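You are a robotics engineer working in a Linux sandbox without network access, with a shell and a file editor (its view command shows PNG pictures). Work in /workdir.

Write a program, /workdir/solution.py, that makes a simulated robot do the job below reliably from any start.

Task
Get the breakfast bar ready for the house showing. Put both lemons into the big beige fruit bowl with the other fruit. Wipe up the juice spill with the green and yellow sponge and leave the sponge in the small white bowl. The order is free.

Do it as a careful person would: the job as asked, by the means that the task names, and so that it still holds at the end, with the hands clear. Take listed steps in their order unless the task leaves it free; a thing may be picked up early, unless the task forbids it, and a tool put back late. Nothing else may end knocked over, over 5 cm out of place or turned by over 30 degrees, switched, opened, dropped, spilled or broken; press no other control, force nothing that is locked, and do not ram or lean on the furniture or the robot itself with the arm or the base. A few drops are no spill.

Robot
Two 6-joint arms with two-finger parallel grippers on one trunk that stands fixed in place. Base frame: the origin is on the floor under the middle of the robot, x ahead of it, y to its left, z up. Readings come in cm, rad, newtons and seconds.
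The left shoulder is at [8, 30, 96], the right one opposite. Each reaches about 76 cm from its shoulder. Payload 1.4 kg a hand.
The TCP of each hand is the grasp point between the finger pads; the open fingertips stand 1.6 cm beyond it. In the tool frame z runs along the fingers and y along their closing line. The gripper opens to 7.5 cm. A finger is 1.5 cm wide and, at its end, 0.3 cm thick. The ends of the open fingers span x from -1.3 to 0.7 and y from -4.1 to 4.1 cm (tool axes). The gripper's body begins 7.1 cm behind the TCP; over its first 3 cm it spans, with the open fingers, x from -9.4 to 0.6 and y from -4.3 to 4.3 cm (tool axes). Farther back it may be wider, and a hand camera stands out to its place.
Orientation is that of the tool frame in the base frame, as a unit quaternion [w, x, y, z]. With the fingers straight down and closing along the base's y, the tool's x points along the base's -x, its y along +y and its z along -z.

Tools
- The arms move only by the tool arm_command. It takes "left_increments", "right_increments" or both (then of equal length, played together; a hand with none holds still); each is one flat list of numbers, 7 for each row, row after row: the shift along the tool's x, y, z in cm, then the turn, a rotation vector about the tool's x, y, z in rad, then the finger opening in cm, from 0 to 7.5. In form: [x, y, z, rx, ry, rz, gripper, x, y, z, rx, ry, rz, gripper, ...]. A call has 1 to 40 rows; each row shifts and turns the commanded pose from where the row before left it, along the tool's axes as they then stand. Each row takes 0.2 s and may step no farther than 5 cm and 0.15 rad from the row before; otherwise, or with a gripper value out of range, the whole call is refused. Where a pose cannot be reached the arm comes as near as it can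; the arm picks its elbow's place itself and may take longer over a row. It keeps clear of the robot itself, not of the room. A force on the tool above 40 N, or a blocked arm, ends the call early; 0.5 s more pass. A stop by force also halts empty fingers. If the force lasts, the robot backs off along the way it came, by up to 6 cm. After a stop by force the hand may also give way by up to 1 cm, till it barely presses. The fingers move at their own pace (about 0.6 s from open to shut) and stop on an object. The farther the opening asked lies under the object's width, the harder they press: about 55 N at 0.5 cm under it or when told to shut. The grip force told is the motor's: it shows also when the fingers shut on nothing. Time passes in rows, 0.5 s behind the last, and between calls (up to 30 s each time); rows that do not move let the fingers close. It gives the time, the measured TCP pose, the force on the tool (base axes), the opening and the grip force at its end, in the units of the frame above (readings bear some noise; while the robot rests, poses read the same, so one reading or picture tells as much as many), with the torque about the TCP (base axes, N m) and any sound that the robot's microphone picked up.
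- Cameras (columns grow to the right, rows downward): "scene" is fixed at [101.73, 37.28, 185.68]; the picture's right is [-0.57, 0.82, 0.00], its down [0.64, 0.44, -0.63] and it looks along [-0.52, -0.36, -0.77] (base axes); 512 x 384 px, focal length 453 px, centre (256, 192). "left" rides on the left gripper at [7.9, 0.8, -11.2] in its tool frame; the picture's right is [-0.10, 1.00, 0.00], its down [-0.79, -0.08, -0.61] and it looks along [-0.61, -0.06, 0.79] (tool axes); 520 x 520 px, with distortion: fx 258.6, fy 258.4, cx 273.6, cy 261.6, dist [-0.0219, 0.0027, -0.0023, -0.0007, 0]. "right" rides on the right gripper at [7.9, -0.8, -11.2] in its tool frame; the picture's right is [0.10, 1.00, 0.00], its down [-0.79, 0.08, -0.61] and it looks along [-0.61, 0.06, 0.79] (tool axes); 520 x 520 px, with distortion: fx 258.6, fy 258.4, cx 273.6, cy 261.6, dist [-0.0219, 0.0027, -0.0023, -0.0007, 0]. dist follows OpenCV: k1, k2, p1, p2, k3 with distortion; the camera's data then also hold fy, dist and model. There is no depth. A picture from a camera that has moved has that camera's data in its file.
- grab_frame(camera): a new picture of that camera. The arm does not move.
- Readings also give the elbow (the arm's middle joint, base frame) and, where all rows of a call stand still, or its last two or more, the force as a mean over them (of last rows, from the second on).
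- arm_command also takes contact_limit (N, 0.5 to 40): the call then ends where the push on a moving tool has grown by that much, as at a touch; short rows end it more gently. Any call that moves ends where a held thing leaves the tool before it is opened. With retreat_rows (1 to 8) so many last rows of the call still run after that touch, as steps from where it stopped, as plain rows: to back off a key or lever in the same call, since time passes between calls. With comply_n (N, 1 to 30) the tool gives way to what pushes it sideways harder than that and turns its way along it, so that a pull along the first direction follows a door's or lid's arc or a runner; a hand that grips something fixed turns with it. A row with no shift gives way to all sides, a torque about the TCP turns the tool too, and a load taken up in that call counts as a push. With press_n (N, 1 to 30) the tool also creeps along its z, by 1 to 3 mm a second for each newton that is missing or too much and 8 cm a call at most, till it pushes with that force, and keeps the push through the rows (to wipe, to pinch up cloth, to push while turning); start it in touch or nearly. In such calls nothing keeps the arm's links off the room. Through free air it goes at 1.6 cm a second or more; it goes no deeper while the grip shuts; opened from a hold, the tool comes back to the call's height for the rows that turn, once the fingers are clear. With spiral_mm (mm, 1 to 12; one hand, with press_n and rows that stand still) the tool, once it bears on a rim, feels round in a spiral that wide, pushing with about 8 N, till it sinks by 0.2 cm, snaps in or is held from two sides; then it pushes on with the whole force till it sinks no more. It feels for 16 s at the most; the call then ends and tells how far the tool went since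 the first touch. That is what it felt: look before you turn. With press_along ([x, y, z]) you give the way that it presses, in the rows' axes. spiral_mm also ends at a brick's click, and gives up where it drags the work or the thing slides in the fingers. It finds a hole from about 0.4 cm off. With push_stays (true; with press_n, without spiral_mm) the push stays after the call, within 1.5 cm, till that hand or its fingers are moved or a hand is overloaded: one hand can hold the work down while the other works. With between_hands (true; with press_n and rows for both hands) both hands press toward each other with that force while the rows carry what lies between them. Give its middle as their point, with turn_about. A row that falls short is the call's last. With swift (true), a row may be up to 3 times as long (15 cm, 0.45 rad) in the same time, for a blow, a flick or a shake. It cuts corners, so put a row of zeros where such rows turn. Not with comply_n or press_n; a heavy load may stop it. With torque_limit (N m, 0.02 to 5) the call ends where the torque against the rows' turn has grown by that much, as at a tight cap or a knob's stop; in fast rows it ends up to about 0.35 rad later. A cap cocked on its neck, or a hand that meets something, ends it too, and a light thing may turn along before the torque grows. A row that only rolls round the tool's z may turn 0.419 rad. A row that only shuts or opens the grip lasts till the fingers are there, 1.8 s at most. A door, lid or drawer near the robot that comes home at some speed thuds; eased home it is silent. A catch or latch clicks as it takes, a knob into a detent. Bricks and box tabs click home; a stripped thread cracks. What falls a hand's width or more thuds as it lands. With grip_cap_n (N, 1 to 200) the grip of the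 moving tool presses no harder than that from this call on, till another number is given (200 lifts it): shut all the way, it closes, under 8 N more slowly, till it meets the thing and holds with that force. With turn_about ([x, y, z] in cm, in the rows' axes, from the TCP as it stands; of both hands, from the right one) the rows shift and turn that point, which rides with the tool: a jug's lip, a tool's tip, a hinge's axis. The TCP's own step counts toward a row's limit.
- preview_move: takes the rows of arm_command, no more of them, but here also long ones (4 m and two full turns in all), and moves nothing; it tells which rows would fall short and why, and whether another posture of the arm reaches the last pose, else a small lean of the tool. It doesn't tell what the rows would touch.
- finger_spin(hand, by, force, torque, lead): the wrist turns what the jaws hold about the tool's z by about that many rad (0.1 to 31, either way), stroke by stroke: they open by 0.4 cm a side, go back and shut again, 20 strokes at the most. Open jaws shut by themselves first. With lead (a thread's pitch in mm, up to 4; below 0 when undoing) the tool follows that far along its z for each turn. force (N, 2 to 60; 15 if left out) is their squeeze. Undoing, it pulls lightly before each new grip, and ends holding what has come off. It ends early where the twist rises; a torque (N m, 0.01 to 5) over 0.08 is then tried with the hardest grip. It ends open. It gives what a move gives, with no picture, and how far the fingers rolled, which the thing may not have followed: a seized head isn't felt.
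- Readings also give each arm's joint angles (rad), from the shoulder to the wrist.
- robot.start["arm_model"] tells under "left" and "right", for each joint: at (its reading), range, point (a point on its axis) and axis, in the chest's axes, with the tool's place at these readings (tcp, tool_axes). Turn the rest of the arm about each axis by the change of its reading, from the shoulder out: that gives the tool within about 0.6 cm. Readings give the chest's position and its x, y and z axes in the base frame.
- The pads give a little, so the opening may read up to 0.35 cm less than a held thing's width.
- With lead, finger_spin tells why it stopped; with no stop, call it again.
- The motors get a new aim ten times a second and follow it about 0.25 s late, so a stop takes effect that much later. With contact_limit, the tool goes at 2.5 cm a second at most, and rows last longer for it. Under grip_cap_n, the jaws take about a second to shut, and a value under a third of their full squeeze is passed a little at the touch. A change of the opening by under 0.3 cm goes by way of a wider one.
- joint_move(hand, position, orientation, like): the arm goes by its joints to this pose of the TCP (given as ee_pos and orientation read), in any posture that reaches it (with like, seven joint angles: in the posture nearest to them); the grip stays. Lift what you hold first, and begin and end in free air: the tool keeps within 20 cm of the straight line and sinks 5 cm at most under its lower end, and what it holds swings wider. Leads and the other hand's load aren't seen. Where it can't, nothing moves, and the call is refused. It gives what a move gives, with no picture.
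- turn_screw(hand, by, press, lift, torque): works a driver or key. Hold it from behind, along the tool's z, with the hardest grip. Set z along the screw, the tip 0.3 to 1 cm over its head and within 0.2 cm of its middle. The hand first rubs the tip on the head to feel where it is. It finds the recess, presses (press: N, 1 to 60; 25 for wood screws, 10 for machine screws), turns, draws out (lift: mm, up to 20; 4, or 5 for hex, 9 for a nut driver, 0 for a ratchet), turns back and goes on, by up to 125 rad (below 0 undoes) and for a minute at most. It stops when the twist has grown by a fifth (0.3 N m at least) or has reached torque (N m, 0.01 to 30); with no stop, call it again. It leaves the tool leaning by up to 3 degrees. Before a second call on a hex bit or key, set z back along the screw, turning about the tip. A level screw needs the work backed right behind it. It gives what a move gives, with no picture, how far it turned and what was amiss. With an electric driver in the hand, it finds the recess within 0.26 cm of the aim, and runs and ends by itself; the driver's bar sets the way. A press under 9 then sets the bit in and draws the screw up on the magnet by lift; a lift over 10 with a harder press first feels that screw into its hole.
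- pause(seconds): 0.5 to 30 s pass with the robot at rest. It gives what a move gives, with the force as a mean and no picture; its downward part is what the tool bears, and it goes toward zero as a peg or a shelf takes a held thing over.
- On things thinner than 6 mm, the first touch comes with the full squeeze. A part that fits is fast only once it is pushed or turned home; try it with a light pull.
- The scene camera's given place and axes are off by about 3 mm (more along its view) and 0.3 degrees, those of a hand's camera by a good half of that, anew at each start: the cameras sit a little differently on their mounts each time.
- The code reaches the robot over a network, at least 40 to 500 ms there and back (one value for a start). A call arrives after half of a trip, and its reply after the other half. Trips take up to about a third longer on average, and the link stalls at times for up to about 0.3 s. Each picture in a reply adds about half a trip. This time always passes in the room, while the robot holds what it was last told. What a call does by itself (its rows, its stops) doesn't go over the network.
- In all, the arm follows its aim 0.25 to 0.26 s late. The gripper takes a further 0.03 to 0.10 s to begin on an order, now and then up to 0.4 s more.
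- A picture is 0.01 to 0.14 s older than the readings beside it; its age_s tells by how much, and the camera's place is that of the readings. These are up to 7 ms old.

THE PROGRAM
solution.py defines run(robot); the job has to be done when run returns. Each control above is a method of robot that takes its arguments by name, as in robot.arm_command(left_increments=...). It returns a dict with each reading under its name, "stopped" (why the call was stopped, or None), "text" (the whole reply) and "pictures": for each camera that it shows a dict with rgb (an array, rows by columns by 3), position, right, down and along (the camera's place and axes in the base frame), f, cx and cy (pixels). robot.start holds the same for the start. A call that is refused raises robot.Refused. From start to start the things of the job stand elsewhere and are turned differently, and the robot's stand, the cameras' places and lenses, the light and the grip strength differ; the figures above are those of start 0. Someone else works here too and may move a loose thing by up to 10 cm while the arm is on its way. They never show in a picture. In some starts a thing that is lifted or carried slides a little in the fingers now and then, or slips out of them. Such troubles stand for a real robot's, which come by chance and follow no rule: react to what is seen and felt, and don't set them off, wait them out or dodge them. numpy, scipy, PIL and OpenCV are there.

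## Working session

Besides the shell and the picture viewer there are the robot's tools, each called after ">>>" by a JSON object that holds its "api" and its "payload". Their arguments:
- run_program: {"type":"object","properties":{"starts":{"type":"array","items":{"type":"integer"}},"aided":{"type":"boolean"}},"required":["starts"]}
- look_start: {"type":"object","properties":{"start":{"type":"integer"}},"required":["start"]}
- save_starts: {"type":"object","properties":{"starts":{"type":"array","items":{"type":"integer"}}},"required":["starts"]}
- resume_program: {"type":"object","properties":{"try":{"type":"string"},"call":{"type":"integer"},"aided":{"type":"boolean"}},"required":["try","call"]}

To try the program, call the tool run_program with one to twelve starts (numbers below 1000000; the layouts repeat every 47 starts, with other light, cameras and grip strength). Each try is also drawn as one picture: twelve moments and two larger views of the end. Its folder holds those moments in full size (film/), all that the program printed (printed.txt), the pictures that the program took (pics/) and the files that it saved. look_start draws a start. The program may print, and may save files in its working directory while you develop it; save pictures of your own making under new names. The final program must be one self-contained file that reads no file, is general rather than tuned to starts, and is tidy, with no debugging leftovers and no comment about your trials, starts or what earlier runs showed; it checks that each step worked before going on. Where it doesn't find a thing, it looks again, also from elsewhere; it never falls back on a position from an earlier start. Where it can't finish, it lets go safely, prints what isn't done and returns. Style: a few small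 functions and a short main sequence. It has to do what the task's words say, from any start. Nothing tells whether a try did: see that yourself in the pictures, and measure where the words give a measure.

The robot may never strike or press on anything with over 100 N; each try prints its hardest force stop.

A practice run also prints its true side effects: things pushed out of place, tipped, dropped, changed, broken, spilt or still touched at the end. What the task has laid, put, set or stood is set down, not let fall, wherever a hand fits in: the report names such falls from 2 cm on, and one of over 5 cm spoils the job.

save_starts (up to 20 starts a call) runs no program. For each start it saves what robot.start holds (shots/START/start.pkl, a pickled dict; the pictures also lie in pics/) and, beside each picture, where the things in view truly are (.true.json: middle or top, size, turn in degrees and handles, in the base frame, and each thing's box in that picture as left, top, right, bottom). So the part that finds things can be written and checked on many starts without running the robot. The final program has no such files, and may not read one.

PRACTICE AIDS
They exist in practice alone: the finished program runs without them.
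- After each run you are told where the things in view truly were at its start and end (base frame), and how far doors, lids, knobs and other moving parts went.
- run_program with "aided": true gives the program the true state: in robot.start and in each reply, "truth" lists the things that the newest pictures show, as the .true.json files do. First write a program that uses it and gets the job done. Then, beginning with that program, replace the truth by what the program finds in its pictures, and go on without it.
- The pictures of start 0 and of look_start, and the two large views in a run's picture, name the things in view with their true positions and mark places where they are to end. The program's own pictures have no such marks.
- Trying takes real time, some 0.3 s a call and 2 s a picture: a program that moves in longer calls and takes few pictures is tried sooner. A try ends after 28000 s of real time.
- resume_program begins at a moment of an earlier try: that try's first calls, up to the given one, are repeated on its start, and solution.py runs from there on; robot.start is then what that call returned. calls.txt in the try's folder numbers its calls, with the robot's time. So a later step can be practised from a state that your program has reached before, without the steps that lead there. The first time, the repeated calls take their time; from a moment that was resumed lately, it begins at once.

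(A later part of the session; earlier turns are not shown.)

View /workdir/runs/036_start1613/film.png

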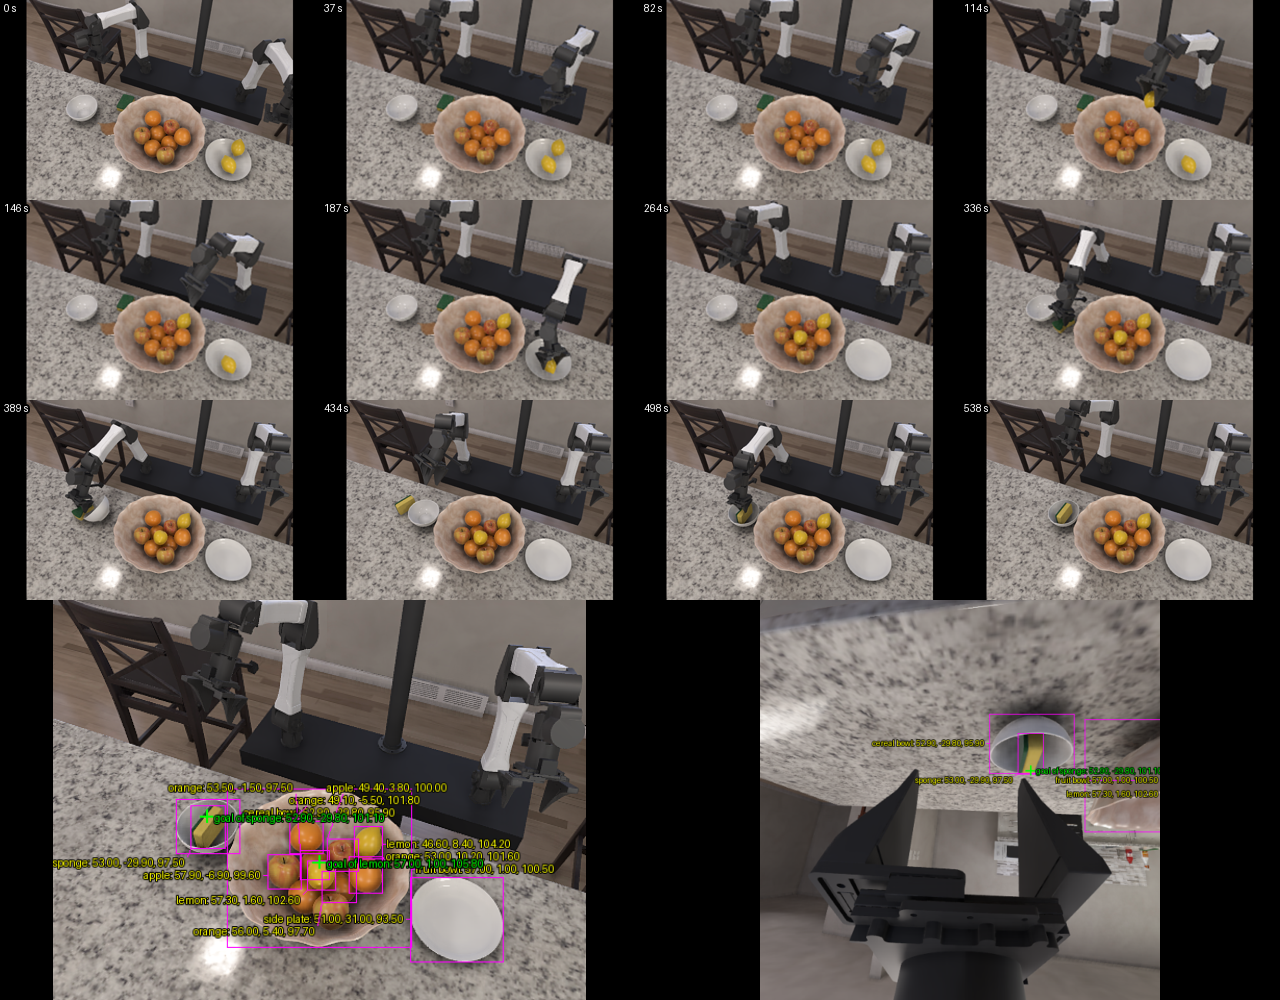

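```bash
cd /workdir; cat dev/main.py | sed -n 1,620p
```

```text
"""Put both lemons into the fruit bowl, wipe up the juice, leave the sponge in the small bowl.

Lengths are in cm and angles in rad. A pose is a 4 x 4 matrix, a ball is (x, y, z, radius).
Each arm learns its own joint errors by matching the granite's grain between its hand camera
and the scene camera. Every move is checked against a model of what stands on the bar.
"""
import re
from collections import namedtuple
from contextlib import suppress
from functools import lru_cache

import cv2
import numpy as np
from scipy import ndimage
from scipy.linalg import block_diag
from scipy.optimize import least_squares
from scipy.spatial.distance import cdist
from scipy.spatial.transform import Rotation

norm = np.linalg.norm

# The bar's height and the sizes of the things; a dish is its wall as (radius, height).
TOP = 92.5
WALLS = {
    "fruit bowl": np.array([(0, 1.1), (5.4, 1.2), (10.5, 4), (13, 6.5), (15.4, 10), (17, 13.3), (18.2, 15.7)]),
    "small bowl": np.array([(0, 0.5), (3, 0.6), (4.9, 1.7), (6.4, 4), (7.35, 6.7)]),
    "plate": np.array([(0, 0.3), (5, 0.4), (9.9, 1.9)]),
}
FRUIT_RADIUS = 3.65
LEMON_RADIUS = 2.9
SPONGE_HALF = np.array([4.65, 3.15, 1.58])
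POOR_HOLD = 4  # the cost of a wipe that misses a good part of the spill

# The arm's joints are base, shoulder, elbow, wrist pitch, wrist yaw and roll.
UPPER_ARM, FOREARM, ELBOW_BEND, WRIST = 26.41, 25.23, 0.239, 7.37
WRIST_TO_TCP = np.array([4.41, 0, 16.64])
JOINT_MIN = np.array([-2.0, -1.4, 0.45, -1.5, -1.4, -2.0])
JOINT_MAX = np.array([2.0, 2.0, 2.9, 1.52, 1.4, 2.0])
JOINT_PLAY = np.array([0.003, 0.002, 0.002, 0.004, 0.005, 0.005])
CAMERA = np.array([7.9, 0, -11.2])
FINGERS_DOWN = np.diag([-1.0, 1, -1])
OPEN = 7.5

UP = np.array([0, 0, 1.0])
RING = np.array([(np.cos(a), np.sin(a), 0) for a in np.arange(48) * np.pi / 24])


class Trouble(Exception):
    """A step that did not work."""


class Missing(Trouble):
    """A thing that is nowhere to be seen."""


# ---------------------------------------------------------------- geometry

def pose(position, axes=np.eye(3)):
    position = np.asarray(position, float)
    result = np.zeros(np.broadcast_shapes(position.shape[:-1], axes.shape[:-2]) + (4, 4))
    result[..., :3, :3], result[..., :3, 3], result[..., 3, 3] = axes, position, 1
    return result


def turn(order, angles):
    return Rotation.from_euler(order, angles).as_matrix()


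def placed(poses, points):
    """Points or balls given in a pose's own frame, in the outer frame."""
    moved = points[:, :3] @ poses[..., :3, :3].swapaxes(-1, -2) + poses[..., None, :3, 3]
    return np.concatenate([moved, np.broadcast_to(points[:, 3:], moved.shape[:-2] + points[:, 3:].shape)], -1)


def backed(poses, distance):
    """Tool poses drawn back by a distance, half upward and half along the fingers."""
    return pose(distance * unit(UP - poses[..., :3, 2])) @ poses


def ways_in(poses):
    return np.array([backed(poses, distance) for distance in (0, 2, 4, 7)])


def grid(*axes):
    return np.stack(np.meshgrid(*axes, indexing="ij"), -1).reshape(-1, len(axes)).astype(float)


def span(half, step):
    return np.arange(-int(half / step), int(half / step) + 1) * step


def unit(vectors):
    return vectors / (norm(vectors, axis=-1, keepdims=True) + 1e-9)


def lack(values, wanted):
    return np.maximum(wanted - values, 0)


def cheapest(costs, trouble):
    """The indices of the choices with a finite cost, cheapest first."""
    if not np.isfinite(costs).any():
        raise Trouble(trouble)
    return np.argsort(costs)[:np.isfinite(costs).sum()]


def barred(impossible):
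    return np.where(impossible, np.inf, 0)


def main_parts(mask, least_share):
    """The connected parts of a mask that each make up more than a share of it."""
    labels, _ = ndimage.label(mask)
    return mask & (np.bincount(labels.ravel())[labels] > least_share * mask.sum())


@lru_cache
def wall_table(name):
    """Distances to a dish's wall by height and radius, in steps of 1 mm."""
    corners = np.rint(10 * WALLS[name]).astype(np.int32)
    return ndimage.distance_transform_edt(cv2.polylines(np.ones((400, 400), np.uint8), [corners], False, 0)) / 10 - 0.3


def wall_distance(name, offsets):
    """Distance to a dish's wall from points given relative to the middle of its foot."""
    cells = np.rint(10 * np.array([offsets[..., 2], np.hypot(offsets[..., 0], offsets[..., 1])]))
    return wall_table(name)[tuple(cells.clip(0, 399).astype(int))]


# What is picked up: its half sizes, points of its skin, balls that fill it, and the opening asked to hold it.
Shape = namedtuple("Shape", "name half skin balls grip")


def lemon_shape():
    profile = [(0.3, 2.85), (1, 2.8), (1.8, 2.5), (2.5, 2), (3.2, 1.3), (3.6, 0.6), (4, 0.3)]
    skin = np.vstack([RING[::3, ::-1] * radius + [side * x, 0, 0] for side in (-1, 1) for x, radius in profile])
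    return Shape("lemon", skin.max(0), skin, np.array([(0, 0, 0, LEMON_RADIUS), (-1.4, 0, 0, 2.3), (1.4, 0, 0, 2.3)]), 0.0)


def sponge_shape(half):
    skin = np.vstack([grid([-1, 1], [-1, 1], [-1, 1]) * (half - cut) for cut in ([0.5, 0, 0], [0, 0.5, 0])])
    balls = grid(*(np.linspace(1.45 - size, size - 1.45, round(size / 1.55)) for size in half), [1.55])
    return Shape("sponge", half, skin, balls, 1.3 * half[1])


def hand_balls(opening):
    """The fingers, gripper body, wrist and hand camera in the tool frame."""
    finger = np.array([(0.3, 0.2, 1.2, 0.4), (-0.9, 0.2, 1.2, 0.4), (0, 0.45, -0.5, 0.6), (-1.3, 0.3, -0.5, 0.5),
                       (-0.2, 0.7, -2.2, 0.8), (-2, 0.5, -2.2, 0.6), (-0.4, 0.95, -4, 1), (-2.7, 0.6, -4, 0.8),
                       (-0.5, 1.2, -6, 1.2), (-3.5, 0.9, -6, 1.1), (-7, 0.8, -7, 1.2)]) + [0, opening / 2, 0, 0]
    body = grid([-1.1, -4.4, -7.8], [-2.8, 0, 2.8], [-8.6], [1.9])
    wrist = [(-4.4, 0, -12.5, 3.3), (-4.4, 0, -17, 3.5)]
    camera = [(1, 0, -11.5, 1.1), (3, 0, -11.5, 1.1), (5, 0, -11.7, 1.1), (8.5, 0, -12, 2.4)]
    return np.vstack([finger, finger * [1, -1, 1, 1], body, wrist, camera])


def links(q):
    """Shoulder, elbow, forearm's root, both wrist joints and the wrist's motor, relative to the arm's base."""
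    upper, fore, wrist = np.moveaxis(q[..., 1:4].cumsum(-1), -1, 0)
    reach, height, points = 2.0, 0.0, []
    for length, angle in ((0, upper), (UPPER_ARM, upper), (FOREARM * np.sin(ELBOW_BEND), fore - np.pi / 2),
                          (FOREARM * np.cos(ELBOW_BEND), fore), (WRIST, wrist), (6, wrist - np.pi / 2)):
        reach, height = reach + length * np.sin(angle), height + length * np.cos(angle)
        points.append(np.stack([reach * np.cos(q[..., 0]), reach * np.sin(q[..., 0]), height], -1))
    return np.array(points)


def forward(q):
    """Tool poses relative to the arm's base for joint angles."""
    flat = q.reshape(-1, 6)
    axes = turn("Z", flat[:, :1]) @ turn("YXZ", np.c_[flat[:, 1:4].sum(1) - np.pi, flat[:, 4:]]) @ FINGERS_DOWN
    return pose(links(flat)[4] + axes @ WRIST_TO_TCP, axes).reshape(q.shape[:-1] + (4, 4))


def inverse(poses):
    """Joint angles for tool poses; the elbow comes out nearly straight where a pose is too far."""
    x, y, z = np.moveaxis(poses[..., :3, 3] - poses[..., :3, :3] @ WRIST_TO_TCP, -1, 0)
    base = np.arctan2(y, x)
    level = (poses[..., 0, :3] + 1j * poses[..., 1, :3]) * np.exp(-1j * base)[..., None]
    pitch = np.pi - np.arctan2(level[..., 2].real, -poses[..., 2, 2])
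    wrist = z + 1j * (np.hypot(x, y) - 2) - WRIST * np.exp(1j * pitch)
    elbow = np.arccos(np.clip((abs(wrist) ** 2 - UPPER_ARM ** 2 - FOREARM ** 2) / (2 * UPPER_ARM * FOREARM), -1, 0.987))
    shoulder = np.angle(wrist / (UPPER_ARM + FOREARM * np.exp(1j * elbow)))
    yaw, roll = np.arcsin(level[..., 2].imag.clip(-1, 1)), np.arctan2(-level[..., 0].imag, level[..., 1].imag)
    return np.stack([base, shoulder, elbow + ELBOW_BEND, pitch - shoulder - elbow - ELBOW_BEND, yaw, roll], -1)


# ---------------------------------------------------------------- pictures

class View:
    """A picture with its camera, its colour masks and its edges."""

    def __init__(self, picture):
        f = picture["f"]
        self.lens = np.array([[f, 0, picture["cx"]], [0, picture.get("fy", f), picture["cy"]], [0, 0, 1]])
        axes = np.array([picture["right"], picture["down"], picture["along"]]).T
        self.pose = pose(picture["position"], Rotation.from_matrix(axes).as_matrix())
        self.rgb = cv2.undistort(picture["rgb"], self.lens, np.array(picture.get("dist", [0.0] * 5)))
        self.free = np.pad(np.ones(np.subtract(self.rgb.shape[:2], 4), np.uint8), 2)
        _, tint, light = cv2.split(cv2.cvtColor(self.rgb, cv2.COLOR_RGB2HSV))
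        pale = tint <= max(70, np.percentile(tint, 60))
        grey = np.median(self.rgb[pale & (light >= np.median(light))], 0)
        even = cv2.GaussianBlur((self.rgb / np.maximum(grey, 1)).astype(np.float32), (0, 0), 0.7)
        self.masks = colour_masks(even)
        slope = (cv2.Sobel(even, -1, 1, 0) + 1j * cv2.Sobel(even, -1, 0, 1)) / 8
        self.edges = (ndimage.gaussian_filter((slope ** 2).sum(-1), 1)
                      / (ndimage.gaussian_filter((abs(slope) ** 2).sum(-1), 1) + 0.002))

    @property
    def eye(self):
        return self.pose[:3, 3]

    def project(self, points):
        seen = (points - self.eye) @ (self.pose[:3, :3] @ self.lens.T)
        return seen[..., :2] / np.maximum(seen[..., 2:], 1e-3)

    def rays(self, pixels):
        return unit(np.insert(pixels, 2, 1, -1) @ (self.pose[:3, :3] @ np.linalg.inv(self.lens)).T)

    def on_counter(self, pixels):
        rays = self.rays(pixels)
        return self.eye + rays * (TOP - self.eye[2]) / np.minimum(rays[..., 2:], -1e-3)

    def at(self, image, points):
        """An image's values where the points appear; zero outside the picture."""
        pixels = np.rint(self.project(points)).astype(int)
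        within = ((pixels >= 0) & (pixels < image.shape[1::-1])).all(-1)
        return image[pixels[..., 1] * within, pixels[..., 0] * within] * within

    def sees(self, bar, points):
        return (self.at(self.free, points) > 0) & ~bar.hides(self.eye, points)

    def blank_out(self, balls):
        depths = (balls[:, :3] - self.eye) @ self.pose[:3, 2]
        for pixel, radius, depth in zip(self.project(balls[:, :3]), balls[:, 3], depths):
            if depth > radius + 3.5:
                cv2.circle(self.free, pixel.astype(int).tolist(), int(self.lens[0, 0] * radius / depth) + 4, 0, -1)
        return self

    def edge_fit(self, curves):
        """For each point of closed curves, how well an edge runs along it (-1 to 1)."""
        pixels = self.project(curves) @ [1, 1j]
        heading = np.angle(np.roll(pixels, 1, -1) - np.roll(pixels, -1, -1))
        return -(self.at(self.edges, curves) * np.exp(-2j * heading)).real


def colour_masks(even):
    """Masks of the things in a picture that is balanced on the grey of the room."""
    hue, tint, light = cv2.split(cv2.cvtColor(even, cv2.COLOR_RGB2HSV))

    def colour(first, last, least_tint, least_light):
        return (hue > first) & (hue < last) & (tint > least_tint) & (light > least_light)

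    green = ndimage.binary_opening(colour(100, 175, 0.25, 0.15), iterations=2)
    sponge = ndimage.binary_propagation(green, mask=colour(42, 175, 0.25, 0.12) | colour(100, 175, 0.1, 0.3))
    yellow = ndimage.binary_opening(colour(42, 175, 0.35, 0.2))
    juice = ndimage.binary_dilation(colour(15, 38, 0.24, 0.3))
    warmth = ndimage.gaussian_filter(np.log((even[..., 0] + 0.1) / (even[..., 2] + 0.1)), 1.2)
    film = (warmth > 0.12) & (ndimage.white_tophat(warmth, 25) > 0.1)
    off_sponge = ~ndimage.binary_dilation(yellow, iterations=4)
    white = (ndimage.morphological_gradient(light, 5) < 0.12) & (tint < 0.2) & (light > 0.45)
    return {"sponge": ndimage.binary_fill_holes(sponge | yellow),
            "lemon": ndimage.binary_fill_holes(colour(39, 65, 0.4, 0.2) & ~sponge),
            "fruit": ndimage.binary_fill_holes(tint > 0.36),
            "spill": juice & off_sponge, "smear": (juice | film) & off_sponge,
            "granite": (cv2.cornerMinEigenVal(light, 5) > 0.00015) & (tint < 0.15) & (light > 0.5),
            "glare": (light > 1.2) & (tint < 0.24),
            "fruit bowl": colour(0, 40, 0.06, 0.6), "small bowl": white | sponge | yellow, "plate": white}


def grain(rgb, size):
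    grey = np.log(cv2.cvtColor(rgb, cv2.COLOR_RGB2GRAY).astype(np.float32) + 20)
    return (cv2.GaussianBlur(grey, (0, 0), size) - cv2.GaussianBlur(grey, (0, 0), 4 * size)).clip(-0.15, 0.15)


def match_grain(bar, view, search, half=26):
    """Points of the counter as the scene camera has them, and their pixels in a hand's picture."""
    ground = view.on_counter(np.indices(view.free.shape, float)[::-1].transpose(1, 2, 0))
    expected = grain(cv2.remap(bar.scene.rgb, bar.scene.project(ground).astype(np.float32), None, cv2.INTER_CUBIC), 2)
    actual = np.pad(grain(view.rgb, 2), search)
    near = norm(ground - view.eye, axis=-1) < 3.5 * (view.eye[2] - TOP)
    pairs, spots = [], grid(*(range(half, size - half, 20) for size in near.shape)).astype(int)
    points = ground[tuple(spots.T)]
    for v, u in spots[view.sees(bar, points) & bar.scene.sees(bar, points)]:
        patch = expected[v - half:v + half + 1, u - half:u + half + 1]
        if near[v, u] and patch.std() > 0.01:
            window = actual[v - half:v + half + 2 * search + 1, u - half:u + half + 2 * search + 1]
            _, score, _, best = cv2.minMaxLoc(cv2.matchTemplate(window, patch, cv2.TM_CCOEFF_NORMED))
            if score > 0.55 and 0 < min(best) and max(best) < 2 * search:
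                pairs.append([(u, v), (u + best[0] - search, v + best[1] - search)])
    if len(pairs) < 25:
        return None
    pairs = np.array(pairs, float)
    pairs = pairs[cv2.findHomography(pairs[:, 0], pairs[:, 1], cv2.RANSAC, 2.5)[1].ravel() > 0]
    return (view.on_counter(pairs[:, 0]), pairs[:, 1]) if len(pairs) >= 25 else None


def counter_edge(scene):
    """The line that best parts the speckled counter top from the floor, as (inward normal, offset)."""
    points = bar_grid([0], 1.0)
    votes = scene.at((ndimage.uniform_filter(1.0 * scene.masks["granite"], 15) > 0.6) - 0.35, points)
    angles, offsets = grid(span(0.4, 0.02), np.arange(20, 60)).T
    lines = np.array([np.cos(angles), np.sin(angles), offsets])
    return lines[:, (votes @ (points[:, :2] @ lines[:2] > offsets)).argmax()]


# ---------------------------------------------------------------- the bar

class Bar:
    """The counter, the places of the things on it as last seen, and the arms at it."""

    def __init__(self, robot):
        self.robot = robot
        self.scene = View(robot.start["pictures"]["scene"])
        self.edge = counter_edge(self.scene)
        self.arms = [Arm(robot, self, name) for name in ("right", "left")]
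        self.dishes = {}
        self.shapes = {"lemon": lemon_shape(), "sponge": sponge_shape(SPONGE_HALF)}
        self.loose = {"lemon": [], "sponge": []}
< truncated lines 322-338 >
... unseen on the counter."""
        return (balls[..., 2] - balls[..., 3]).min(-1) - TOP - (7 if "fruit bowl" in self.dishes else 17)

    def inland(self, points):
        """How far points lie beyond the counter's near edge."""
        return points[..., :2] @ self.edge[:2] - self.edge[2]

    def inside(self, name, points):
        offsets, wall = points - self.dishes[name], WALLS[name]
        return norm(offsets[..., :2], axis=-1) < np.interp(offsets[..., 2], wall[1:, 1], wall[1:, 0])

    def hides(self, eye, points):
        """Whether a dish's wall lies between the eye and each point."""
        hidden = np.zeros(np.broadcast_shapes(eye.shape, points.shape)[:-1], bool)
        for name in self.dishes:
            within = self.inside(name, points)
            hidden |= within & (points[..., 2] < TOP + 0.2)
            for height in WALLS[name][2:, 1]:
                part = ((TOP + height - points[..., 2:]) / np.maximum(eye[..., 2:] - points[..., 2:], 0.1)).clip(0, 1)
                hidden |= self.inside(name, points + part * (eye - points)) != within
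        return hidden

    def scene_view(self):
        view = View(self.robot.grab_frame(camera="scene")["pictures"]["scene"])
        for arm in self.arms:
            view.blank_out(arm.limbs(arm.q)).blank_out(arm.body(arm.tool()))
        return view

    def use(self, arm):
        """Make an arm the working one; the other gets out of its way."""
        if arm is not self.arm:
            self.arm.park()
            self.arm = arm

    def look_at(self, point, radius=10, count=2):
        """Pictures of a place by the scene camera and by the hand that is nearer or holds something."""
        if not self.arm.held:
            self.use(min(self.arms, key=lambda arm: norm(point - arm.base) - 10 * (arm is self.arm)))
        return self.arm.look_at(point, radius, count) + [self.scene_view()]


# ---------------------------------------------------------------- the arms

class Arm:
    """One arm: its calibrated kinematics, its moves, its camera and what it holds."""

    def __init__(self, robot, bar, name):
        self.robot, self.bar, self.name = robot, bar, name
        self.side = 1 if name == "left" else -1
        self.base = np.add(robot.start["chest position"], [6, 30 * self.side, 0])
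        self.errors = np.zeros(18)  # joint offsets, base shift, camera shift on its mount, present joint play
        self.doubt = np.diag([0.015, 0.015, 0.015, 0.07, 0.03, 0.07, 2.5, 2.5, 0.7, 0.12, 0.12, 0.2]) ** 2
        self.grip = OPEN
        self.held = self.hold = self.taken_at = None  # a shape, its pose in the tool frame, the grasp's pose
        self.read(robot.start)

    @property
    def calibrated(self):
        return self.doubt[5, 5] < 0.02 ** 2

    def read(self, reply):
        j = reply[self.name + "_joint angles"]
        self.q = np.array([-self.side * j[0], j[1], j[3], j[4], self.side * (j[5] - np.pi / 2), self.side * j[6]])
        self.opening = reply[self.name + "_opening"]
        self.gripping = self.opening > 1 and reply[self.name + "_grasp_force"] > 2

    def tool(self, q=None):
        q = self.q if q is None else q
        return pose(self.base + self.errors[6:9]) @ forward(q + self.errors[:6] + self.errors[12:])

    def joints(self, poses):
        return inverse(pose(-self.base - self.errors[6:9]) @ poses) - self.errors[:6] - self.errors[12:]

    def reaches(self, poses, spare=1.0):
        """Whether each pose lies within the joints' ranges and keeps the camera off the upper arm."""
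        q, margin = self.joints(poses), spare * np.array([0, 0, 0.15, 0.05, 0, 0.03])
        camera = placed(poses, CAMERA[None])[..., 0, :] - self.base
        outward = camera[..., 0] * np.cos(q[..., 0]) + camera[..., 1] * np.sin(q[..., 0]) - 2
        off_upper_arm = outward * np.cos(q[..., 1]) - camera[..., 2] * np.sin(q[..., 1])
        return ((q > JOINT_MIN + margin) & (q < JOINT_MAX - margin)).all(-1) & (off_upper_arm > 9)

    def facing(self, point):
        x, y, _ = point - self.base
        return turn("Z", np.arctan2(y, x))

    def attitudes(self, point, step):
        """Tool axes to try at a point: leaning outward, leaning aside and rolled."""
        angles = grid(-np.arange(0, 1.4, step / 2), span(0.75, step), span(2, step))
        return self.facing(point) @ turn("YXZ", angles) @ FINGERS_DOWN

    def load(self):
        return placed(self.hold, self.held.balls) if self.held else np.zeros((0, 4))

    def limbs(self, q):
        """Balls that fill the upper arm and the forearm, six each, and the wrist's motor."""
        shoulder, elbow, root, wrist, _, motor = links(q + self.errors[:6]) + self.base + self.errors[6:9]
        middles = np.stack([*np.linspace(shoulder, elbow, 6), *np.linspace(root, wrist, 6), motor], -2)
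        return np.insert(middles, 3, 4, -1)

    def body(self, poses, *carried):
        """Balls that fill the forearm and what it carries, by default the hand and its load, at tool poses."""
        carried = np.vstack(carried or [hand_balls(self.opening), self.load()])
        return np.concatenate([self.limbs(self.joints(poses))[..., -5:, :], placed(poses, carried)], -2)

    def waypoints(self, path, step=3.0):
        """Joint angles from the present ones on through a path, at most a step and one row's turn apart."""
        points = [self.q]
        for goal in path:
            shifts, turns = increments(np.linspace(points[-1], goal, 9))
            count = 8 * max(norm(shifts, axis=1).max() / step, norm(turns, axis=1).max() / 0.135)
            points += list(np.linspace(points[-1], goal, int(count) + 2)[1:])
        return np.array(points)

    def rows(self, points):
        return {self.name + "_increments": np.insert(np.hstack(increments(points)), 6, self.grip, 1).ravel().tolist()}

    def send(self, points):
        """Move through waypoints; where a twitch of the fingers or a near miss ends the move, give the one to go on with."""
        reply = self.robot.arm_command(**self.rows(points))
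        stop = reply["stopped"]
        self.read(self.robot.pause(seconds=1.5) if stop else reply)
        if self.held and not self.gripping:
            name, self.held = self.held.name, None
            self.bar.last_seen[name].insert(0, np.append(self.tool()[:2, 3], TOP))
            raise Trouble(f"the {name} slipped out of the fingers")
        trifle = re.search(r"row (\d+).*(?:left the tool|(short by 0\.))", stop or reply["text"])
        if not trifle and (stop or "out of reach" in reply["text"]):
            raise Trouble(stop or "a pose was out of reach")
        return int(trifle[1]) + bool(trifle[2]) if trifle else None

    def follow(self, path, step=3.0):
        points = self.waypoints(path, step)
        for _ in range(30):
            row = self.send(points[:41])
            points = self.waypoints(points[row:], step) if row else points[40:]
            if len(points) < 2:
                return
        raise Trouble("the arm keeps being stopped")

        self.grip = opening
        self.robot.arm_command(**self.rows(np.array([self.q, self.q])), grip_cap_n=30)
        self.read(self.robot.pause(seconds=1.0))

    def reach(self, goal, limit=9.0, step=1.0):
        """Go straight to a near pose, and aim again while the soft joints miss it by less than a limit."""
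        q = np.minimum(self.joints(goal), JOINT_MAX)
        for gain in (1, 0.8, 0.8):
            self.follow([self.q + gain * (q - self.q)], step)
            miss = norm((goal - self.tool())[:3, 3])
            if not 0.2 + 0.03 * limit < miss < limit:
                break
        return miss

    def travel(self, goal):
        """Go to a pose by the best of many trial paths: short, clear of everything, a load over the counter."""
        random = np.random.default_rng(0)
        ends = np.array([self.q, self.joints(goal)])
        detours = random.normal([0, -0.2, -0.1, 0, 0, 0], [0.15, 0.25, 0.3, 0.25, 0.1, 0.1], (300, 2, 6))
        vias = ends + random.uniform(0, 0.4, (300, 2, 1)) * (ends[::-1] - ends) + detours * np.linspace([[0]], [[1.3]], 300)
        corners = np.insert(vias.clip(JOINT_MIN + 0.06, JOINT_MAX - 0.06), [0, 2], ends, 1)
        poses = self.tool(np.linspace(corners[:, :-1], corners[:, 1:], 14, axis=2).reshape(300, -1, 6))
        balls = self.body(poses)
        gaps = self.bar.clearance(balls)
        tolls = 1 + lack(gaps, 3.5) ** 2 + 0.5 * lack(self.bar.headroom(balls), 1) + 100 * ~self.reaches(poses, 0)
        if self.held:
            tolls += 0.3 * lack(self.bar.inland(poses[..., :3, 3]), 10)
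        lengths = norm(np.diff(balls[..., :3], axis=1), axis=-1).max(-1)
        costs = (lengths * tolls[:, 1:]).sum(1) + barred(gaps.min(1) < min(gaps[0, 0], gaps[0, -1], 1.5) - 0.3)
        self.follow(corners[cheapest(costs, "there is no clear way for the arm")[0], 1:])
        self.errors[12:] = 0

    def rise(self):
        """Bring a hand that hangs beside the counter up above it, with a step aside if it is cramped."""
        if self.tool()[2, 3] > TOP + 8:
            return
        for ahead, outward in grid([0, 2, 4], [0, 4, 8, -4]):
            aside = pose([ahead, outward * self.side, 0]) @ self.tool()
            axes = turn("ZY", grid(self.joints(aside)[:1], -np.arange(0.1, 1, 0.1))) @ FINGERS_DOWN
            above = pose([*aside[:2, 3], TOP + 11], axes)
            path = [self.joints(aside), self.joints(above[self.reaches(above).argmax()])]
            if "fall short" not in self.robot.preview_move(**self.rows(self.waypoints(path)))["text"]:
                return self.follow(path)
        raise Trouble(f"the {self.name} hand cannot be raised")

    def back_off(self):
        """Draw back from whatever is close, and open an empty hand."""
        if self.bar.clearance(self.body(self.tool())) < 2.5:
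            self.reach(backed(self.tool(), 5))
        if not self.held and self.grip < OPEN:
            self.set_grip(OPEN)

    def park(self):
        rest = np.array([0.25 * self.side, -0.25, 1.45, 1.35, 0, 0])
        if norm(self.q - rest) > 0.15:
            self.travel(self.tool(rest))

    def look(self):
        """A hand picture whose camera pose, like the arm's model, is corrected by the counter's grain."""
        self.read(self.robot.pause(seconds=0.5))
        view = View(self.robot.grab_frame(camera=self.name)["pictures"][self.name])
        mount = np.linalg.inv(pose(self.base) @ forward(self.q)) @ view.pose
        prior, spread = self.errors * (np.arange(18) < 12), block_diag(self.doubt, np.diag(JOINT_PLAY) ** 2)
        weights = np.linalg.inv(np.linalg.cholesky(spread))

        def misfit(errors, points, pixels):
            self.errors = errors.copy()
            view.pose = self.tool() @ pose(errors[9:12]) @ mount
            return np.r_[weights @ (errors - prior), 0.25 * (view.project(points) - pixels).ravel()]

        view.pose = self.tool() @ pose(prior[9:12]) @ mount
        view.blank_out(placed(self.tool(), hand_balls(self.opening)))
        for search in (14, 6) if self.calibrated else (52, 10):
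            match = match_grain(self.bar, view, search) if view.eye[2] > TOP + 12 else None
            if match:
                fit = least_squares(misfit, self.errors, args=match, x_scale="jac")
                misfit(fit.x, *match)
                self.doubt = np.linalg.inv(fit.jac.T @ fit.jac)[:12, :12]
                note("calib", len(match[0]), 4 * fit.fun[18:].std(), norm(fit.fun[:18]))
        return view

    def viewpoints(self, point, radius):
        """Tool poses that show the surroundings of a point, the sides they look from, and their costs."""
        aims = unit(grid([0.1, -0.1] if self.held else [-0.1, -0.35], span(0.4, 0.2), [1])) * [[[20]], [[27]], [[35]]]
        poses = (pose(point, self.attitudes(point, 0.28))[:, None] @ pose(-CAMERA - aims.reshape(-1, 3))).reshape(-1, 4, 4)
        poses, ring = poses[self.reaches(poses)], point + radius * RING[::6] + 0.1 * UP
        eyes = placed(poses, CAMERA[None])
        sides, rays = unit(eyes[:, 0] - point), (ring - eyes) @ poses[:, :3, :3] @ turn("Y", -0.66)
        up, across = rays[..., 0] / rays[..., 2], rays[..., 1] / rays[..., 2]
        framed = (up > (0.42 if self.held else 0.1)) & (up < 0.94) & (abs(across) < 0.85)
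        costs = 1.5 * (self.bar.hides(eyes, ring) | ~framed).mean(1) - sides[:, 2]
        if self.held:
            costs += 0.1 * lack(self.bar.inland(poses[:, :3, 3]), 8) + 2 * lack(poses[:, 2, :3] @ self.hold[:3, 2], 1)
        return poses, sides, costs

    def look_at(self, point, radius, count):
        """Pictures from above of what lies within a radius of a point, each from another side."""
        poses, sides, costs = self.viewpoints(point, radius)
        q, views = self.joints(poses), []
        for _ in range(count):
            order = cheapest(costs + 0.05 * norm(q - self.q, axis=1), "there is no place to look from")[:3000]
            balls = self.body(poses[order])
            chosen = order[np.minimum(self.bar.clearance(balls), self.bar.headroom(balls) + 2).clip(max=4).argmax()]
            note("look", point, "side", sides[chosen], costs[chosen])
            self.travel(poses[chosen])
            views.append(self.look().blank_out(placed(self.tool(), self.load() + [0, 0, 0, 0.4])))
            costs += 1.5 * lack(norm(sides - sides[chosen], axis=1), 0.6)
        return views


def increments(path):
    """The tool's own shifts and turns from each set of joint angles to the next."""
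    poses = forward(path)
    moves = np.linalg.inv(poses[:-1]) @ poses[1:]
    return moves[:, :3, 3].round(4), Rotation.from_matrix(moves[:, :3, :3]).as_rotvec().round(6)


# ---------------------------------------------------------------- finding things

def bar_grid(heights, step):
    return grid(np.arange(20, 95, step), span(85, step), np.add(TOP, heights))


def share(bar, views, mask, points):
    """Of the views that see each point, the share that shows it in a thing's colour."""
    hits = np.array([view.at(view.masks[mask], points) for view in views])
    result, some = np.zeros(points.shape[:-1]), hits.any(0)
    seen = np.array([view.sees(bar, points[some]) & ~view.at(view.masks["glare"] & ~view.masks[mask], points[some])
                     for view in views])
    result[some] = (hits[:, some] & seen).sum(0) / np.maximum(seen.sum(0), 1)
    return result


def densest(points, radius, least):
    """The points within a radius of where they lie densest; none if fewer than the least crowd there."""
    distances = cdist(points[::10], points)
    crowds = (distances < 2.5).sum(1)
    return points[distances[crowds.argmax()] < radius] if crowds.max(initial=0) >= least else points[:0]


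def find_rim(views, name, feet, known):
    """The foot of a dish whose rim shows as a round edge about its colour, or None; its known place is preferred."""
    radius, height = WALLS[name][-1]
    for _ in range(2):
```

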